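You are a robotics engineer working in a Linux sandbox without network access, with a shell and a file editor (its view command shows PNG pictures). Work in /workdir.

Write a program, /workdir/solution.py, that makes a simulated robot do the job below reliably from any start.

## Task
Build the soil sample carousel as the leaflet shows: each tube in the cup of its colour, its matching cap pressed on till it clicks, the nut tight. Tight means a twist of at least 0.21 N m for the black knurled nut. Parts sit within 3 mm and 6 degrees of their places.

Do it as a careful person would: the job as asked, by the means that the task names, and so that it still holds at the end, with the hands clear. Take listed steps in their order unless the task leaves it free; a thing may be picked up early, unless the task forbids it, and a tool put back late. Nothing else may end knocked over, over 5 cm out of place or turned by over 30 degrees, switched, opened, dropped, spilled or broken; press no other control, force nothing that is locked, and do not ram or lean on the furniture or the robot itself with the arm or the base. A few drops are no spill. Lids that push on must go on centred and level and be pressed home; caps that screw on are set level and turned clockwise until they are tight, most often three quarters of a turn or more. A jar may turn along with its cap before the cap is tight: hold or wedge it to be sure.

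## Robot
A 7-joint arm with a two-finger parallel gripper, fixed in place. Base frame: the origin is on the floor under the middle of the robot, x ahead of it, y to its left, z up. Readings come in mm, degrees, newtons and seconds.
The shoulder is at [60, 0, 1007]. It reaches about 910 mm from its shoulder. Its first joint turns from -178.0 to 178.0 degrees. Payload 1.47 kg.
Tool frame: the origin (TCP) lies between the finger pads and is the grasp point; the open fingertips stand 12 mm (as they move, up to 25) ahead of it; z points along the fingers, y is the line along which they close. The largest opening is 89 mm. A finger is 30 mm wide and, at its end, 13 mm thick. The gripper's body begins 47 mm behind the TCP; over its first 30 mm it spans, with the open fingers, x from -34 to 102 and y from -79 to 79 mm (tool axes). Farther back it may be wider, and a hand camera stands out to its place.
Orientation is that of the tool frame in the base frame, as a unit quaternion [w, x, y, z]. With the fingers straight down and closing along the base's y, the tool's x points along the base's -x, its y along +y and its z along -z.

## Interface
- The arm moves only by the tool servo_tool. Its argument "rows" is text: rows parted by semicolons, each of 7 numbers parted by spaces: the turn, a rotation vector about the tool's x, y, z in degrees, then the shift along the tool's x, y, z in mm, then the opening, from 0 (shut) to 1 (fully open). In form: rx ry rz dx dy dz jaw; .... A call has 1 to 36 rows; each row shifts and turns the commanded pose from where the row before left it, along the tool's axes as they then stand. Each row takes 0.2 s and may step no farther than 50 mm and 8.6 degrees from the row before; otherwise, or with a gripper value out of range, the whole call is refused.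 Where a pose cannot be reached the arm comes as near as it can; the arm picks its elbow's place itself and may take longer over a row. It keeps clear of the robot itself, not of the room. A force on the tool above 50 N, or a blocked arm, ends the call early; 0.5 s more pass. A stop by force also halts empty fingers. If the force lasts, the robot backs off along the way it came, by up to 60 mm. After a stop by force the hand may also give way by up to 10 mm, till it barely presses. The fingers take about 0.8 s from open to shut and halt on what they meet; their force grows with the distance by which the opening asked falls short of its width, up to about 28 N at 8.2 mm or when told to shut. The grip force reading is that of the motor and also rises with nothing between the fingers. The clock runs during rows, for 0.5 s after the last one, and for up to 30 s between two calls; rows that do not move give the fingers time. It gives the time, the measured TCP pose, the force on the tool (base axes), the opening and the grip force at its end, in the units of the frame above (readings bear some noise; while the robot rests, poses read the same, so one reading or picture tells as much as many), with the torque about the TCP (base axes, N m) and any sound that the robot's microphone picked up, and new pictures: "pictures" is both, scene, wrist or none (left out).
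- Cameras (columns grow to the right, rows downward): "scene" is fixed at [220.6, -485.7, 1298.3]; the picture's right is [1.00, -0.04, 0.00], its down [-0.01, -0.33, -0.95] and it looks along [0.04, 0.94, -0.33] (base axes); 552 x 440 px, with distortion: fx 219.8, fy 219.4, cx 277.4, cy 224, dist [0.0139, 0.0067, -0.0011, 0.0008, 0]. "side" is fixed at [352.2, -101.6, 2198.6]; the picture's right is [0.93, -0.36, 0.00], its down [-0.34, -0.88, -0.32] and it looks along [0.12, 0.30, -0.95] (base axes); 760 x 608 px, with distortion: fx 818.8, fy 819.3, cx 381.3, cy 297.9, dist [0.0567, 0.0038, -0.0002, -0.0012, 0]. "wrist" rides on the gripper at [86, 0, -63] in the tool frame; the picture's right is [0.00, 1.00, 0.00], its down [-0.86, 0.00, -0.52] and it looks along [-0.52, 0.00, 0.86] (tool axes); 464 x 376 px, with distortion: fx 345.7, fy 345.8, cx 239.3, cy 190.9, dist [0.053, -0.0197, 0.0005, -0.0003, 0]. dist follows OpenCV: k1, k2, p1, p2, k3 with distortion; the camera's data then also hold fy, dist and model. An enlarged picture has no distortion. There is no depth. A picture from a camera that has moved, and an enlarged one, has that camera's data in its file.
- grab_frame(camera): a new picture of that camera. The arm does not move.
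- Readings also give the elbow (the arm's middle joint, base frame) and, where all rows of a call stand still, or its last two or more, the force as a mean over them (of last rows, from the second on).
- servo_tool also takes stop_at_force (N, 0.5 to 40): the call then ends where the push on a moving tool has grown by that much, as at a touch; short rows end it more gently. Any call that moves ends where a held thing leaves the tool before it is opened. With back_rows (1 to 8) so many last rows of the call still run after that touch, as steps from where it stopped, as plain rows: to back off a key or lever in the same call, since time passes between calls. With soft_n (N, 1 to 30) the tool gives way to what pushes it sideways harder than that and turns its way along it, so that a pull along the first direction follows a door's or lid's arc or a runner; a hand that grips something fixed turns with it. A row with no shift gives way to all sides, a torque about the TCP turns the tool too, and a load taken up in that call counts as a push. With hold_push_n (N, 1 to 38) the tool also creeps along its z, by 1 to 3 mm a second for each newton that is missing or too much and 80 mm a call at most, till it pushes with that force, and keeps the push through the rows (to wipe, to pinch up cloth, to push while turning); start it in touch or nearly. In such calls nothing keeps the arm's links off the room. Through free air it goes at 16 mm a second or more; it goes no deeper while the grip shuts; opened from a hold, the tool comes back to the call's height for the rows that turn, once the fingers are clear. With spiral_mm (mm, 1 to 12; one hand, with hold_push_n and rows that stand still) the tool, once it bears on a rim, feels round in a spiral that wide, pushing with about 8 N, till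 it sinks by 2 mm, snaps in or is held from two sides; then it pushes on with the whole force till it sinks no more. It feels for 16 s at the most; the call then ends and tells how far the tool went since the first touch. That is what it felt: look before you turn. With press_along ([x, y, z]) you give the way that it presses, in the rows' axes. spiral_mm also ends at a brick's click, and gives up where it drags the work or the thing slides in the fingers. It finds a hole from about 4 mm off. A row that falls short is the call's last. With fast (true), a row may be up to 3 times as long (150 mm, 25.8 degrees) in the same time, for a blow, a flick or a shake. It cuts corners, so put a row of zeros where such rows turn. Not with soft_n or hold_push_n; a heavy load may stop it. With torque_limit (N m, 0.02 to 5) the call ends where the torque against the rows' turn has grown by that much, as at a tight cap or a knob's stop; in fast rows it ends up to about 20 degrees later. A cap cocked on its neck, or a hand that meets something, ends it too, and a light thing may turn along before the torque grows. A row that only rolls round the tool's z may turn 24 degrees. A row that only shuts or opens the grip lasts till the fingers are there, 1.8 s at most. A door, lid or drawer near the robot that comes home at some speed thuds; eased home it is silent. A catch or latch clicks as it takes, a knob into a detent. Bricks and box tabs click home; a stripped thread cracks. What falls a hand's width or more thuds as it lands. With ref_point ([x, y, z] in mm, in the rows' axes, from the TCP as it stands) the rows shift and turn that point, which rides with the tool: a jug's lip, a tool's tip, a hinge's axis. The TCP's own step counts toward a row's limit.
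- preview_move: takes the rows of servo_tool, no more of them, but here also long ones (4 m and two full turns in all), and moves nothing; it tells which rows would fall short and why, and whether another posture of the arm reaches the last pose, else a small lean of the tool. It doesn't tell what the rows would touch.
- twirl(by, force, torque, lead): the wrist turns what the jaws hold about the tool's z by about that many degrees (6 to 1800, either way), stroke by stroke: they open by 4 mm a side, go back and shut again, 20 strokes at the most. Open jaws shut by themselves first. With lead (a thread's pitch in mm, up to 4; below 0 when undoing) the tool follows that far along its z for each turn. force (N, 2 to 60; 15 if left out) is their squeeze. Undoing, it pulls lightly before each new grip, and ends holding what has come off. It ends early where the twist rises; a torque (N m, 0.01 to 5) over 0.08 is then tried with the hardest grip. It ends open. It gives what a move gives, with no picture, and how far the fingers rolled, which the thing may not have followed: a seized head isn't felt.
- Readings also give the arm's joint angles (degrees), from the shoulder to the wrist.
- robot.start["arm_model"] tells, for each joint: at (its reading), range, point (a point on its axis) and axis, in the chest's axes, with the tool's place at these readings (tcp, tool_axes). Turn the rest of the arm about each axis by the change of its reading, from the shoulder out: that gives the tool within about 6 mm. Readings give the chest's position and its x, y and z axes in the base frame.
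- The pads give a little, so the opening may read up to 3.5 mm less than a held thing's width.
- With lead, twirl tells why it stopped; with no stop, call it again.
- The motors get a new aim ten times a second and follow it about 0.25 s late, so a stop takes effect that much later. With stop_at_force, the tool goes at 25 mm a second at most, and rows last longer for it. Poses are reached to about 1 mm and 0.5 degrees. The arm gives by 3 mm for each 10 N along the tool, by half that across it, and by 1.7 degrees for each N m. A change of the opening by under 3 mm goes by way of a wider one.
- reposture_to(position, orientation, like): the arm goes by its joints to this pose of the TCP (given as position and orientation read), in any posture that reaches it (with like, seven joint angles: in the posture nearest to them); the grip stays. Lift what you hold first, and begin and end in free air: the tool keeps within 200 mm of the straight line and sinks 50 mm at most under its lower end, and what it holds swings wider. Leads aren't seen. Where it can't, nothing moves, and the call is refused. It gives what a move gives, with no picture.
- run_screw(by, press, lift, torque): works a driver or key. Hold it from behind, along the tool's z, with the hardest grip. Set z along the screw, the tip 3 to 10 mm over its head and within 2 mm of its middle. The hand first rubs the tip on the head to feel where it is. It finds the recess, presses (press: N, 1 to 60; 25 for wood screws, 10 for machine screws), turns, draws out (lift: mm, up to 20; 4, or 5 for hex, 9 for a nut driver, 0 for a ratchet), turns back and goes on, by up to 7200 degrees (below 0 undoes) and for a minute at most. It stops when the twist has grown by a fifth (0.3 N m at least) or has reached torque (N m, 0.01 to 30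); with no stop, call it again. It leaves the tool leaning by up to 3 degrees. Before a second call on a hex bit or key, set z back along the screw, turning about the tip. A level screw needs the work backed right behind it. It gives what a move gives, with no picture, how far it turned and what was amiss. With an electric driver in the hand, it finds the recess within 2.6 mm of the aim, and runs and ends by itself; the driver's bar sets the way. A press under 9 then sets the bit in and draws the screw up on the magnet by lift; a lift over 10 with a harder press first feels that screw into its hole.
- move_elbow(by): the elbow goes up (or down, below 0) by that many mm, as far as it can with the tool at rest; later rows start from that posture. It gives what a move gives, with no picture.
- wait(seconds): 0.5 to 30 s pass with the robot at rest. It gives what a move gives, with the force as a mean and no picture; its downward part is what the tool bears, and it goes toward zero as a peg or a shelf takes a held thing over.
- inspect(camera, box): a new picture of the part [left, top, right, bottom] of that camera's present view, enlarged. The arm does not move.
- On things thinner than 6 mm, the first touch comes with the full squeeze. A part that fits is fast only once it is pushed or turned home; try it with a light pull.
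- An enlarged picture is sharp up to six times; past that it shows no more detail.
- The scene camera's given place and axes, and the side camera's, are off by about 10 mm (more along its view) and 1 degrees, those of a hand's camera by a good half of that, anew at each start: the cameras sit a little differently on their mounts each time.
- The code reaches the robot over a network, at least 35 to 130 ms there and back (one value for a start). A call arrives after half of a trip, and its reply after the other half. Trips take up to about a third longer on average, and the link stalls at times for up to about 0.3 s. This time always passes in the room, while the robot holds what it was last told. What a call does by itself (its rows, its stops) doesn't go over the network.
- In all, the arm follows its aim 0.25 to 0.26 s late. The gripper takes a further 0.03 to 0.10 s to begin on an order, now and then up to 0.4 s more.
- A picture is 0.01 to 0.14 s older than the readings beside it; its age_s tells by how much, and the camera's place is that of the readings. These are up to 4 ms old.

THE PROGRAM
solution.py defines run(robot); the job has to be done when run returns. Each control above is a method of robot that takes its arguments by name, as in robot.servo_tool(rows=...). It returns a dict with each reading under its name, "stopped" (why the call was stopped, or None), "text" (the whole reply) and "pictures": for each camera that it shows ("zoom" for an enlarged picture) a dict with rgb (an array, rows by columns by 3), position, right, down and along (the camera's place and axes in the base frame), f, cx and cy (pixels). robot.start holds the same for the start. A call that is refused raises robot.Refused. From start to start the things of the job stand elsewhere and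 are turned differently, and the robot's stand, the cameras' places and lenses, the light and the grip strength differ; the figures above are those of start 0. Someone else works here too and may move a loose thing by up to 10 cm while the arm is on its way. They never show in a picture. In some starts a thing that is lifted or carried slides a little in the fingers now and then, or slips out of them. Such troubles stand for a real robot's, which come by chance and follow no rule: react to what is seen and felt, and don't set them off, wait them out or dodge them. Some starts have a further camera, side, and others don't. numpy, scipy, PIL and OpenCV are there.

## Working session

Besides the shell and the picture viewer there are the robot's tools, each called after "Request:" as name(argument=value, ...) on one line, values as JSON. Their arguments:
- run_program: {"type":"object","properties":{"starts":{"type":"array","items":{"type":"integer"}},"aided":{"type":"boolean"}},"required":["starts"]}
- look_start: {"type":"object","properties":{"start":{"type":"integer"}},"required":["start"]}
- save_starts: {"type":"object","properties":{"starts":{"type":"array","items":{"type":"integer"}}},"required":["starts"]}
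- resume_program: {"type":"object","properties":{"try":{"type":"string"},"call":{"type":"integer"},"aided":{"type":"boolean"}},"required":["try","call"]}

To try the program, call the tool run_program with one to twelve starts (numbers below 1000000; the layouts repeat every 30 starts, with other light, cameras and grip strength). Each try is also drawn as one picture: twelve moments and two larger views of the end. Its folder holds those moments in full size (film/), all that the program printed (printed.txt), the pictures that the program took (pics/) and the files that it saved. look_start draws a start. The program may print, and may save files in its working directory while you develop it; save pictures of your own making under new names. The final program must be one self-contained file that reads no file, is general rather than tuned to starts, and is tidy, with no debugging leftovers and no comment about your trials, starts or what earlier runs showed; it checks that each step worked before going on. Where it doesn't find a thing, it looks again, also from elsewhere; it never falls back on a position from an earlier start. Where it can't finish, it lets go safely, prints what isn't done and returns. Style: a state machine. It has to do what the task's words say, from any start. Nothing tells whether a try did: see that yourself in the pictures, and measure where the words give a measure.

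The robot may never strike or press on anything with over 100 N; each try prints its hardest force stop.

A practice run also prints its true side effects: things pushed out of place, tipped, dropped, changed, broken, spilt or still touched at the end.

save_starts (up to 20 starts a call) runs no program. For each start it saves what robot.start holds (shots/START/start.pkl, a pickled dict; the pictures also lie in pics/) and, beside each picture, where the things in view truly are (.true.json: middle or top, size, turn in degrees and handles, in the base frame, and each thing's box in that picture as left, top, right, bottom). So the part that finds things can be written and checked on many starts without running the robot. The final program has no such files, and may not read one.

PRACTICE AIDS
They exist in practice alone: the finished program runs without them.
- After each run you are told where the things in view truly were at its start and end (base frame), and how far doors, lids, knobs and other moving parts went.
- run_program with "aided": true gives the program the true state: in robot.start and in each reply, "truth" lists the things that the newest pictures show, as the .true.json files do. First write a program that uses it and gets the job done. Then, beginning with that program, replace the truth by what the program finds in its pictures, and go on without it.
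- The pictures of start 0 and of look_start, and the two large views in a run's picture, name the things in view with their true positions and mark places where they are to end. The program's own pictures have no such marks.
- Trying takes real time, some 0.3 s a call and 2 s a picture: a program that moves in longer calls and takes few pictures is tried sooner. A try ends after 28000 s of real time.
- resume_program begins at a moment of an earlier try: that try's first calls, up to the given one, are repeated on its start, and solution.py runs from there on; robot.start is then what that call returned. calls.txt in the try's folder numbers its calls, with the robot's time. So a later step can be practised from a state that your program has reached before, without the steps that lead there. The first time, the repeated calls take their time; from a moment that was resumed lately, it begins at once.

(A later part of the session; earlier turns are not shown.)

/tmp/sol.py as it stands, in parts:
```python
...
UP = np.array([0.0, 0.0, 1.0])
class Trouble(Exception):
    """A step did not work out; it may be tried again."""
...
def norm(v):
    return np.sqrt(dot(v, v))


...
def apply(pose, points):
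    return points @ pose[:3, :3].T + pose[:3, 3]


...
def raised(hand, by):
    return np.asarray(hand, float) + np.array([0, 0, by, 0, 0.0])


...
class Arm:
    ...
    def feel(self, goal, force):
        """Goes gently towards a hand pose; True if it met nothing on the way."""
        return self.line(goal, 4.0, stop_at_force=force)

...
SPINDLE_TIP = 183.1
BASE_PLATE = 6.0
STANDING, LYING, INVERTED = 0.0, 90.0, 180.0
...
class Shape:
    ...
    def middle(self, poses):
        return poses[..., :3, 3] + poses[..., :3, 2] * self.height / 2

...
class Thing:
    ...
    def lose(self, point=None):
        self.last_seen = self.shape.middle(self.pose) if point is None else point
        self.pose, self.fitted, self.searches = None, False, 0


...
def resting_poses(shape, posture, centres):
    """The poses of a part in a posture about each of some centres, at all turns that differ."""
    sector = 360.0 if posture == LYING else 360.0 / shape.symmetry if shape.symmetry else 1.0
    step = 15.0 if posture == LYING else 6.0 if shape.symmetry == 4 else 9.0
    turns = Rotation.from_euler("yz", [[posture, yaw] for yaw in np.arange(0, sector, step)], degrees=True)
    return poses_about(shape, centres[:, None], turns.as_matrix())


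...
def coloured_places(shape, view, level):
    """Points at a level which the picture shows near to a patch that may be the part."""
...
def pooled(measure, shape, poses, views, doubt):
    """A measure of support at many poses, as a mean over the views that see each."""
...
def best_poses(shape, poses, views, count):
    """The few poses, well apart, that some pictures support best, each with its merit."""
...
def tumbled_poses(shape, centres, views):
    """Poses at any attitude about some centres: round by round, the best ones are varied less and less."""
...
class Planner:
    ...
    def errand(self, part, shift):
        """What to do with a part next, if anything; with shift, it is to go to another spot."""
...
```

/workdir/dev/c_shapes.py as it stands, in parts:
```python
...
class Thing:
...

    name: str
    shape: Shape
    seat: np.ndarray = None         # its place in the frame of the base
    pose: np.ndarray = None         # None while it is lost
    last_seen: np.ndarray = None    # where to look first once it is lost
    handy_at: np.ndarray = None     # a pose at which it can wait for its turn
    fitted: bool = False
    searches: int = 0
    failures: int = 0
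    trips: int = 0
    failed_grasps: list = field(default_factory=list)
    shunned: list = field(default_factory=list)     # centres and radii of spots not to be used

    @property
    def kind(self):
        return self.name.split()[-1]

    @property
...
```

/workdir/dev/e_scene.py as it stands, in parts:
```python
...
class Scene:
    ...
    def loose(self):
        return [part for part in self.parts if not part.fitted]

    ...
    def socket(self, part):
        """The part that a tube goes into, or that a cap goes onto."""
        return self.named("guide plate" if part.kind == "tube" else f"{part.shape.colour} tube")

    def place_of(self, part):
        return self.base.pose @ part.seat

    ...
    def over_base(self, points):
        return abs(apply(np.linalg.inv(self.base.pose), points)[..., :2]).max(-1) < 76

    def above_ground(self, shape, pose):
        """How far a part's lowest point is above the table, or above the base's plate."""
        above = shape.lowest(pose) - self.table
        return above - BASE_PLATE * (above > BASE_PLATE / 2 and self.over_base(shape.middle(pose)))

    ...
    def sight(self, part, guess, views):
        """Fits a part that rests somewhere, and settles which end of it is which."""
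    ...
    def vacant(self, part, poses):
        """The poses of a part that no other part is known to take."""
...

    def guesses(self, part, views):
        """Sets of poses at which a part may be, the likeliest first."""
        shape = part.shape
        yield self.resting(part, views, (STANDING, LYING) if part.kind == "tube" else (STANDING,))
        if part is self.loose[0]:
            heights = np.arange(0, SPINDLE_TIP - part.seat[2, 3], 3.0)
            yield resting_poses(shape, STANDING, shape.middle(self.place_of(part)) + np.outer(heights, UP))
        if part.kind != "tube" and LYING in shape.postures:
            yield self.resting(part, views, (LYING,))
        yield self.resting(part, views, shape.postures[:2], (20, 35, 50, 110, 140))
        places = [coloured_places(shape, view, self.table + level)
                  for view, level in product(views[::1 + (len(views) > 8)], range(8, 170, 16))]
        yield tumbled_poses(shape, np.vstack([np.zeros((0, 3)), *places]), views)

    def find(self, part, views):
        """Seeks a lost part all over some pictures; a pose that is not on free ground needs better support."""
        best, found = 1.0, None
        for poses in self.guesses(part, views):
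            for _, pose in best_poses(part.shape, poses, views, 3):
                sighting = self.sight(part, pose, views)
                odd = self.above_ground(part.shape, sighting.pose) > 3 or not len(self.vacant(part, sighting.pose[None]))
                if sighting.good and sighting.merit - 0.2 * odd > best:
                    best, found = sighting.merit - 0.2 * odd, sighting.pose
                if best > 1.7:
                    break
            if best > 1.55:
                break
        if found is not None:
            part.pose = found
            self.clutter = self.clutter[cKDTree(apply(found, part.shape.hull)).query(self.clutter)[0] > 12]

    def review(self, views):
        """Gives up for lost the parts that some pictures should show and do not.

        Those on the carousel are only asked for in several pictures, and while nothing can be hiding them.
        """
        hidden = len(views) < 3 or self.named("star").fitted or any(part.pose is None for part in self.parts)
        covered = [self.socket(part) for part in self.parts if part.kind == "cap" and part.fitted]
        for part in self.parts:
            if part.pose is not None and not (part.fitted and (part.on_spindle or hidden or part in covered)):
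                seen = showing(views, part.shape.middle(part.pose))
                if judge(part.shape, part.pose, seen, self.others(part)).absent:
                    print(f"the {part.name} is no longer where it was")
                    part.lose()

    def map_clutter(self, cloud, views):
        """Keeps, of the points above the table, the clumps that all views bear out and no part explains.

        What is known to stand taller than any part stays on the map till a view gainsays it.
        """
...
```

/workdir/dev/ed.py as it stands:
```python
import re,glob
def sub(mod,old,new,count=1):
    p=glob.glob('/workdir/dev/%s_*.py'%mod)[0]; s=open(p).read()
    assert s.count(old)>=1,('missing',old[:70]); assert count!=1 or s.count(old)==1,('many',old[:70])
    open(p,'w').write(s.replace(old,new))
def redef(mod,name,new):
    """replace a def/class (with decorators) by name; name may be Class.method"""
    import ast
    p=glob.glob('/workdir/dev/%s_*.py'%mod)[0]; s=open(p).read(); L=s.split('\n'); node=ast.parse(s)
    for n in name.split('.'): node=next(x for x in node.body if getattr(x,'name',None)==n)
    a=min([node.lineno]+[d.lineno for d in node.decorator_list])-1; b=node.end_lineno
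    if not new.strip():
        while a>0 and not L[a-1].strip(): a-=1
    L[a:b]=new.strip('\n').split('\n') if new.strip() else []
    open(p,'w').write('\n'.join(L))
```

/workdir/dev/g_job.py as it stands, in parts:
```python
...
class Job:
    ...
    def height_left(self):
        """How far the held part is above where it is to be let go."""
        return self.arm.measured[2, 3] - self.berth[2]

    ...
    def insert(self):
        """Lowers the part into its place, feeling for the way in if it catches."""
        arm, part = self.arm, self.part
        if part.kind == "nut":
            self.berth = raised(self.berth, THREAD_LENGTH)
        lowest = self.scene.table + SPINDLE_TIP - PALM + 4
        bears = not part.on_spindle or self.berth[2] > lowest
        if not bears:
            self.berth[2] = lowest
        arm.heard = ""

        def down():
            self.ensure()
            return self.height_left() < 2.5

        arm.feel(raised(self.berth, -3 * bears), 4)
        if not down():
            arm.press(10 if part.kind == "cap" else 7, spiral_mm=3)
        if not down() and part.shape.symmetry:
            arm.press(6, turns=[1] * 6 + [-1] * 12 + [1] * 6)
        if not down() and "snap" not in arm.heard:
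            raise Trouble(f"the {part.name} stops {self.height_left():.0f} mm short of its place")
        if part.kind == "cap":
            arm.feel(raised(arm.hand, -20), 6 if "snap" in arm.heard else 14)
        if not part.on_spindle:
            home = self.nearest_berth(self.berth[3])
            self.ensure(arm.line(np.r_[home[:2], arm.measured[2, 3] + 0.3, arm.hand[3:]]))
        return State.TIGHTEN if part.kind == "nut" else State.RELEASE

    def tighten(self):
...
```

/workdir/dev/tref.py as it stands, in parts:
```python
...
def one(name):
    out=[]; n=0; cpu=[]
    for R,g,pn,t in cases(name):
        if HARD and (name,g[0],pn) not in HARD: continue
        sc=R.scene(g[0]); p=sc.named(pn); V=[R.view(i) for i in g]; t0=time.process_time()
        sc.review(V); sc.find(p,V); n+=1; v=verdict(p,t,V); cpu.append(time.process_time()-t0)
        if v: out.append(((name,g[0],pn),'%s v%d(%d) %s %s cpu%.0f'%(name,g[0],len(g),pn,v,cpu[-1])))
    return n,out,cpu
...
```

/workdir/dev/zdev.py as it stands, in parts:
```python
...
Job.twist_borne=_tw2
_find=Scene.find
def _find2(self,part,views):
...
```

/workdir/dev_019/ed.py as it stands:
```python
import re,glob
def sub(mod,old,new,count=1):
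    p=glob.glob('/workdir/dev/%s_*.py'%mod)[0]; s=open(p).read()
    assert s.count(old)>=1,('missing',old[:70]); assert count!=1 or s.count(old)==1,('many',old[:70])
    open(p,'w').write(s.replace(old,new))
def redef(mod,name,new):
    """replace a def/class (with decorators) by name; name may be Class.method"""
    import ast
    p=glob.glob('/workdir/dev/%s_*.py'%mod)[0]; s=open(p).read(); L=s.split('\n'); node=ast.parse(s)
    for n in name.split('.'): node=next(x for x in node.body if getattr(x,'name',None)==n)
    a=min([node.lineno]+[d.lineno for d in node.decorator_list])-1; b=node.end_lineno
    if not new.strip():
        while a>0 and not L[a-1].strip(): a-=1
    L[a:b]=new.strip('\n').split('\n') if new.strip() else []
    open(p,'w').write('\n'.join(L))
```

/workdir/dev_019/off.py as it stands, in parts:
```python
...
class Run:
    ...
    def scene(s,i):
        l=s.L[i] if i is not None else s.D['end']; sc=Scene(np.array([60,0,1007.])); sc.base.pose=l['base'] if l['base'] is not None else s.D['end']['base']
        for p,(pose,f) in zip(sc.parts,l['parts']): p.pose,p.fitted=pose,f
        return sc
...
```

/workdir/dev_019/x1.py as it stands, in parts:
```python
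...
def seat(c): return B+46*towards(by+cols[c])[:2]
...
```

```bash
cd /workdir && grep -h "insert .* cap" runs/01[6-9]_*/trace.txt runs/02*/trace.txt | awk '{s=($0 ~ /snap/)?"snap":"none"; t=($0 ~ /Trouble/)?"trouble":"ok"; print s,t}' | sort | uniq -c; grep -H "insert .* cap" runs/01[6-9]_*/trace.txt runs/02*/trace.txt | grep -v snap | sed 's/  */ /g' | cut -c1-170; echo; grep -h "insert .* cap" runs/01[9]_*/trace.txt runs/02*/trace.txt | grep snap | awk '{print $8=="left"?$9:$10}' | sort -n | awk '{a[NR]=$1}END{print a[1],a[int(NR*.05)],a[int(NR/2)],a[int(NR*.95)],a[NR]}'; grep -H -A1 "PRESS" runs/01[9]_*/trace.txt runs/02*/trace.txt | grep -v '^--' | sed -e 's/  */ /g' -e 's/runs.//' -e 's/.trace.txt//' | cut -c1-130
```

```text
      3 none trouble
    244 snap ok
runs/016_start16/trace.txt:1069 c684 v126 insert purple cap cpu0.0 left 8.5 heard !! Trouble('the purple cap stops 9 mm short of its place')
runs/016_start3/trace.txt: 811 c487 v82 insert blue cap cpu0.0 left 7.0 heard !! Trouble('the blue cap stops 7 mm short of its place')
runs/021_start129/trace.txt: 727 c479 v76 insert blue cap cpu0.0 left 5.6 heard !! Trouble('the blue cap stops 6 mm short of its place')

-3.1 -1.1 -0.4 -0.0 0.7
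019_start60: PRESS at left 96.6 7 ['spiral_mm'] went [1.3, 3.5, -80.0]: 
019_start60: PRESS at left 16.6 6 ['turns'] went [0.1, 0.1, -20.0]: 
019_start60- 450 c282 v55 insert cup plate cpu0.0 left -3.4 heard 
019_start60: PRESS at left 7.7 7 ['spiral_mm'] went [-0.4, 1.2, -8.0]: stopped in row 3: it sank and bears again, or is held from 
019_start60- 528 c329 v61 insert yellow tube cpu0.0 left 0.0 heard 
019_start66: PRESS at left 51.4 7 ['spiral_mm'] went [-0.4, -0.8, -55.4]: stopped in row 3: it sank and bears again, or is held fr
019_start66- 423 c289 v57 insert collar cpu0.0 left -4.0 heard 
019_start66: PRESS at left 60.0 7 ['spiral_mm'] went [-0.9, -1.0, -59.6]: stopped in row 3: it sank and bears again, or is held fr
019_start66- 508 c336 v63 insert guide plate cpu0.0 left 0.4 heard 
019_start67: PRESS at left 60.3 7 ['spiral_mm'] went [-0.1, -0.2, -59.3]: stopped in row 3: it sank and bears again, or is held fr
019_start67- 362 c249 v54 insert guide plate cpu0.0 left 1.0 heard 
019_start67: PRESS at left 44.1 7 ['spiral_mm'] went [-0.9, 1.5, -44.7]: stopped in row 3: it sank and bears again, or is held fro
019_start67- 662 c434 v77 insert red tube cpu0.0 left -0.7 heard 
019_start67: PRESS at left 7.5 10 ['spiral_mm'] went [0.3, 0.7, -8.6]: stopped in row 3: it sank and bears again, or is held from 
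019_start67- 763 c500 v85 insert green cap cpu0.0 left -0.4 heard snap
019_start68: PRESS at left 52.0 7 ['spiral_mm'] went [-1.3, -1.7, -55.9]: 
019_start68- 424 c269 v54 insert collar cpu0.0 left -3.9 heard 
019_start70: PRESS at left 51.1 7 ['spiral_mm'] went [-0.5, -0.2, -54.9]: stopped in row 3: it sank and bears again, or is held fr
019_start70- 206 c159 v42 insert collar cpu0.0 left -3.8 heard 
019_start73: PRESS at left 17.8 7 ['spiral_mm'] went [-1.4, 0.4, -17.6]: stopped in row 3: it sank and bears again, or is held fro
019_start73- 800 c538 v91 insert star cpu0.0 left 0.2 heard 
019_start76: PRESS at left 76.8 7 ['spiral_mm'] went [0.0, 0.3, -79.7]: 
019_start76- 477 c322 v57 insert cup plate cpu0.0 left -2.9 heard 
019_start76: PRESS at left 7.3 10 ['spiral_mm'] went [1.1, 0.3, -8.3]: stopped in row 3: it sank and bears again, or is held from 
019_start76- 772 c523 v81 insert green cap cpu0.0 left -0.2 heard snap
020_start62: PRESS at left 22.0 7 ['spiral_mm'] went [-0.4, -0.9, -26.5]: stopped in row 3: it sank and bears again, or is held fr
020_start62- 446 c295 v55 insert cup plate cpu0.0 left -4.5 heard 
020_start62: PRESS at left 7.6 7 ['spiral_mm'] went [1.1, 3.7, -9.1]: stopped in row 3: it sank and bears again, or is held from t
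020_start62- 547 c350 v61 insert yellow tube cpu0.0 left -1.4 heard 
020_start63: PRESS at left 50.7 7 ['spiral_mm'] went [-0.5, -0.9, -54.3]: stopped in row 3: it sank and bears again, or is held fr
020_start63- 399 c284 v52 insert collar cpu0.0 left -3.6 heard 
020_start63: PRESS at left 59.7 7 ['spiral_mm'] went [-0.5, -0.9, -58.8]: stopped in row 3: it sank and bears again, or is held fr
020_start63- 493 c337 v58 insert guide plate cpu0.0 left 0.9 heard 
020_start63: PRESS at left 7.9 7 ['spiral_mm'] went [-0.9, -3.1, -8.5]: stopped in row 3: it sank and bears again, or is held from
020_start63- 572 c385 v63 insert yellow tube cpu0.0 left -0.3 heard 
020_start63: PRESS at left 6.3 10 ['spiral_mm'] went [0.1, 1.1, -6.8]: stopped in row 3: it sank and bears again, or is held from 
020_start63-1083 c708 v99 insert purple cap cpu0.0 left -0.3 heard snap
020_start63: PRESS at left 8.4 7 ['spiral_mm'] went [-0.1, -0.8, -9.8]: 
020_start63-1308 c853 v116 insert nut cpu0.0 left -1.4 heard 
020_start69: PRESS at left 50.6 7 ['spiral_mm'] went [-0.7, -0.6, -54.0]: stopped in row 3: it sank and bears again, or is held fr
020_start69- 315 c213 v46 insert collar cpu0.0 left -3.4 heard 
020_start74: PRESS at left 60.2 7 ['spiral_mm'] went [0.0, -0.2, -59.4]: stopped in row 3: it sank and bears again, or is held fro
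020_start74- 610 c421 v70 insert guide plate cpu0.0 left 0.8 heard 
020_start75: PRESS at left 16.6 7 ['spiral_mm'] went [-0.5, -1.0, -16.5]: stopped in row 3: it sank and bears again, or is held fr
020_start75-1029 c695 v97 insert star cpu0.0 left 0.1 heard 
020_start77: PRESS at left 17.1 7 ['spiral_mm'] went [-0.9, 0.3, -16.8]: stopped in row 3: it sank and bears again, or is held fro
020_start77-1099 c719 v106 insert star cpu0.0 left 0.3 heard 
020_start78: PRESS at left 51.6 7 ['spiral_mm'] went [-0.4, -0.6, -55.1]: stopped in row 3: it sank and bears again, or is held fr
020_start78- 487 c338 v58 insert collar cpu0.0 left -3.5 heard 
020_start96: PRESS at left 32.7 7 ['spiral_mm'] went [-0.1, -0.7, -36.1]: stopped in row 3: it sank and bears again, or is held fr
020_start96- 583 c389 v65 insert cup plate cpu0.0 left -3.4 heard 
020_start96: PRESS at left 60.3 7 ['spiral_mm'] went [0.1, -0.4, -59.7]: stopped in row 3: it sank and bears again, or is held fro
020_start96- 667 c443 v72 insert guide plate cpu0.0 left 0.6 heard 
020_start96: PRESS at left 17.6 7 ['spiral_mm'] went [-0.9, -1.1, -17.1]: stopped in row 3: it sank and bears again, or is held fr
020_start96-1246 c799 v111 insert star cpu0.0 left 0.5 heard 
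020_start96: PRESS at left 6.7 7 ['spiral_mm'] went [-0.4, -0.7, -7.5]: 
020_start96-1301 c826 v114 insert nut cpu0.0 left -0.8 heard 
020_start98: PRESS at left 77.7 7 ['spiral_mm'] went [0.0, -0.5, -79.7]: 
020_start98- 503 c348 v61 insert cup plate cpu0.0 left -2.0 heard 
020_start98: PRESS at left 6.3 10 ['spiral_mm'] went [1.2, -0.3, -6.6]: stopped in row 3: it sank and bears again, or is held from
020_start98- 949 c650 v94 insert yellow cap cpu0.0 left -0.4 heard snap
020_start98: PRESS at left 7.8 10 ['spiral_mm'] went [-1.2, -1.2, -8.6]: stopped in row 3: it sank and bears again, or is held fro
020_start98- 998 c679 v97 insert green cap cpu0.0 left -0.8 heard snap
020_start98: PRESS at left 7.9 10 ['spiral_mm'] went [0.2, 1.1, -8.6]: stopped in row 3: it sank and bears again, or is held from 
020_start98-1331 c896 v117 insert purple cap cpu0.0 left -0.9 heard snap
021_start120: PRESS at left 8.0 10 ['spiral_mm'] went [-1.0, 4.7, -8.2]: stopped in row 3: it sank and bears again, or is held fro
021_start120-1086 c712 v101 insert purple cap cpu0.0 left 0.0 heard snap
021_start121: PRESS at left 6.7 10 ['spiral_mm'] went [0.2, -1.0, -9.8]: 
021_start121- 617 c398 v70 insert yellow cap cpu0.0 left -3.1 heard snap
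021_start121: PRESS at left 6.8 10 ['spiral_mm'] went [0.7, 0.7, -7.3]: stopped in row 3: it sank and bears again, or is held from
021_start121- 794 c514 v83 insert green cap cpu0.0 left -0.7 heard snap
021_start122: PRESS at left 51.4 7 ['spiral_mm'] went [-0.8, -0.9, -54.8]: stopped in row 3: it sank and bears again, or is held f
021_start122- 316 c223 v48 insert collar cpu0.0 left -3.4 heard 
021_start123: PRESS at left 7.6 10 ['spiral_mm'] went [1.3, -0.4, -8.9]: stopped in row 3: it sank and bears again, or is held fro
021_start123- 847 c551 v82 insert blue cap cpu0.0 left -1.4 heard snap
021_start125: PRESS at left 76.7 7 ['spiral_mm'] went [-0.9, -0.2, -79.8]: 
021_start125- 498 c321 v57 insert cup plate cpu0.0 left -3.1 heard 
021_start128: PRESS at left 32.8 7 ['spiral_mm'] went [-0.6, -0.1, -36.3]: 
021_start128- 432 c277 v53 insert cup plate cpu0.0 left -3.5 heard 
021_start128: PRESS at left 60.1 7 ['spiral_mm'] went [-0.5, -0.8, -59.2]: stopped in row 3: it sank and bears again, or is held f
021_start128- 487 c304 v56 insert guide plate cpu0.0 left 0.9 heard 
021_start128: PRESS at left 7.4 10 ['spiral_mm'] went [-0.9, 1.2, -8.7]: stopped in row 3: it sank and bears again, or is held fro
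021_start128- 748 c464 v74 insert yellow cap cpu0.0 left -0.8 heard snap
021_start129: PRESS at left 7.5 10 ['spiral_mm'] went [-1.1, 1.7, -1.9]: 
021_start129- 727 c479 v76 insert blue cap cpu0.0 left 5.6 heard !! Trouble('the blue cap stops 6 mm short of its place')
021_start131: PRESS at left 50.6 7 ['spiral_mm'] went [0.1, 0.0, -54.2]: stopped in row 3: it sank and bears again, or is held fro
021_start131- 446 c313 v55 insert collar cpu0.0 left -3.6 heard 
021_start131: PRESS at left 75.5 7 ['spiral_mm'] went [-0.1, -0.1, -78.9]: 
021_start131- 533 c366 v62 insert cup plate cpu0.0 left -3.4 heard 
021_start133: PRESS at left 50.4 7 ['spiral_mm'] went [-0.7, -0.4, -53.7]: stopped in row 3: it sank and bears again, or is held f
021_start133- 270 c191 v44 insert collar cpu0.0 left -3.3 heard 
021_start133: PRESS at left 3.4 7 ['spiral_mm'] went [0.9, 0.4, -3.3]: 
021_start133- 388 c249 v50 insert guide plate cpu0.1 left 0.1 heard 
```

```bash
cd /workdir/dev && export OMP_NUM_THREADS=1 OPENBLAS_NUM_THREADS=1 && python3 - <<'E'
from ed import *
sub('g','''            arm.feel(raised(arm.hand, -20), 6 if "snap" in arm.heard else 14)
''','''            arm.feel(raised(arm.hand, -20), 6 if "snap" in arm.heard else 14)
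            if "snap" not in arm.heard and self.height_left() < -12:
                self.scene.socket(part).lose()
                self.errand.fitting = False
                raise Trouble(f"there is no tube under the {part.name}")
''')
sub('c','''    searches: int = 0
''','''    searches: int = 0
    mirages: int = 0                # finds in a row that a closer look did not bear out
''')
sub('g','''            part.lose()
            raise Trouble(f"the {part.name} is not where it was")
        part.failed_grasps.pop()
        part.pose = sighting.pose
''','''            part.lose()
            part.mirages += 1
            raise Trouble(f"the {part.name} is not where it was")
        part.failed_grasps.pop()
        part.pose, part.mirages = sighting.pose, 0
''')
redef('e','Scene.resting','''
    def places(self, part, view, height):
        """Points in reach, at a height over the table, at which a picture has the part's colour."""
        places = coloured_places(part.shape, view, self.table + height)
        return places[norm(places[:, :2] - self.shoulder[:2]) < 950]

    def resting(self, part, views, postures, levels=(0, BASE_PLATE)):
        """Poses at rest on some levels that have the part's colours in one of the pictures."""
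        shape, found = part.shape, []
        for view, level, posture in product(views, levels, postures):
            places = self.places(part, view, level + 2 + (shape.radius if posture == LYING else shape.height / 2))
            places = places[self.over_base(places)] if level == BASE_PLATE else places
            poses = self.vacant(part, resting_poses(shape, posture, places))
            colour = pooled(colour_support, shape, poses, [view], 1)
            found.append(poses[np.argsort(-colour)[:min(250, (colour > 0.2).sum())]])
        return np.concatenate(found)
''')
redef('e','Scene.guesses','''
    def guesses(self, part, views):
        """Sets of poses at which a part may be, the likeliest first."""
        shape, some = part.shape, views[::1 + (len(views) > 8)]
        yield self.resting(part, some, (STANDING, LYING) if part.kind == "tube" else (STANDING,))
        if part is self.loose[0]:
            heights = np.arange(0, SPINDLE_TIP - part.seat[2, 3], 3.0)
            yield resting_poses(shape, STANDING, shape.middle(self.place_of(part)) + np.outer(heights, UP))
        if part.kind != "tube" and LYING in shape.postures:
            yield self.resting(part, some, (LYING,))
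        yield self.resting(part, some, shape.postures[:2], (20, 35, 50, 110, 140))
        places = [self.places(part, view, height) for view, height in product(some, range(8, 170, 16))]
        yield tumbled_poses(shape, np.vstack(places), views)
''')
redef('e','Scene.find','''
    def find(self, part, views):
        """Seeks a lost part all over some pictures; a pose that is not on free ground needs better support."""
        best, found = 1.0 + 0.15 * min(part.mirages, 3), None
        for poses in self.guesses(part, views) if views else ():
            for _, pose in best_poses(part.shape, poses, views, 3):
                sighting = self.sight(part, pose, views)
                above = self.above_ground(part.shape, sighting.pose)
                merit = sighting.merit - 0.2 * (abs(above) > 3 or not len(self.vacant(part, sighting.pose[None])))
                if sighting.good and merit > best and above > -6:
                    best, found = merit, sighting.pose
                if best > 1.7:
                    break
            if best > 1.55:
                break
        if found is not None:
            part.pose = found
            self.clutter = self.clutter[cKDTree(apply(found, part.shape.hull)).query(self.clutter)[0] > 12]
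''')
E
sed -i 's/sc.review(V); sc.find(p,V)/sc.review(V); sc.find(p,V)/' tref.py; time python3 tref.py 016 017 018 019 020 021
```

```text
017_start30 v118(4) yellow tube NONE [523.0, 363.0, 842.0] 0 seen4 cpu14
017_start38 v120(4) nut NONE [917.0, 32.0, 750.0] 0 seen1 cpu34
018_start45 v43(3) collar NONE [305.0, 492.0, 744.0] 0 seen1 cpu8
020_start102 v224(4) guide plate err[-19.7, 7.6, 30.7] lean 34/145 cpu25
020_start102 v228(32) guide plate err[-19.4, 7.4, 31.2] lean 35/145 cpu54
020_start65 v66(3) red cap NONE [318.0, 572.0, 747.0] 0 seen0 cpu13
020_start98 v124(4) star err[5.4, -1.4, 11.9] lean 2/180 cpu13
020_start98 v129(3) star err[4.2, 1.4, 13.4] lean 1/180 cpu15
021_start125 v99(4) green tube NONE [476.0, 479.0, 842.0] 0 seen4 cpu24
021_start125 v103(30) green tube err[-2.1, 0.8, 48.4] lean 148/0 cpu38
021_start125 v134(4) green tube NONE [476.0, 479.0, 842.0] 0 seen4 cpu26
021_start125 v236(2) green tube NONE [476.0, 479.0, 842.0] 0 seen0 cpu1
12 bad of 161 cpu mean 4.8 max 54
real	7m53.675s
user	13m31.696s
sys	0m5.379s
```

```bash
cd /workdir && ls && ls dev && wc -l dev/[a-z]_*.py && cat dev/build.sh
```

```text
dev
dev_019
pics
runs
shots
solution.py
start0
a_geom.py
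an.sh
b_arm.py
build.sh
bundle.py
c_shapes.py
cal0.pkl
cases.py
cfg.py
d_sight.py
e_scene.py
ed.py
f_plan.py
g_job.py
hard.pkl
holds.py
layouts.pkl
mc.py
mcrisk.py
meas.py
meas2.py
mini.py
mkcases.py
mkholds.py
off.py
sheet.py
t.py
t1.py
t2.py
tclut.py
tfind.py
thold.py
tip.pkl
tmap.py
tplan.py
tr.sh
tref.py
tstock.py
x1.py
zdev.py
   130 dev/a_geom.py
   169 dev/b_arm.py
   281 dev/c_shapes.py
   428 dev/d_sight.py
   273 dev/e_scene.py
   424 dev/f_plan.py
   478 dev/g_job.py
  2183 total
#!/bin/sh
# build.sh [dev] [extra files]
cd /workdir/dev; cat [a-z]_*.py > ../solution.py; if [ "$1" = dev ]; then shift; cat zdev.py "$@" >> ../solution.py; fi; python3 -m py_compile ../solution.py; rm -rf ../__pycache__; wc -l ../solution.py
```

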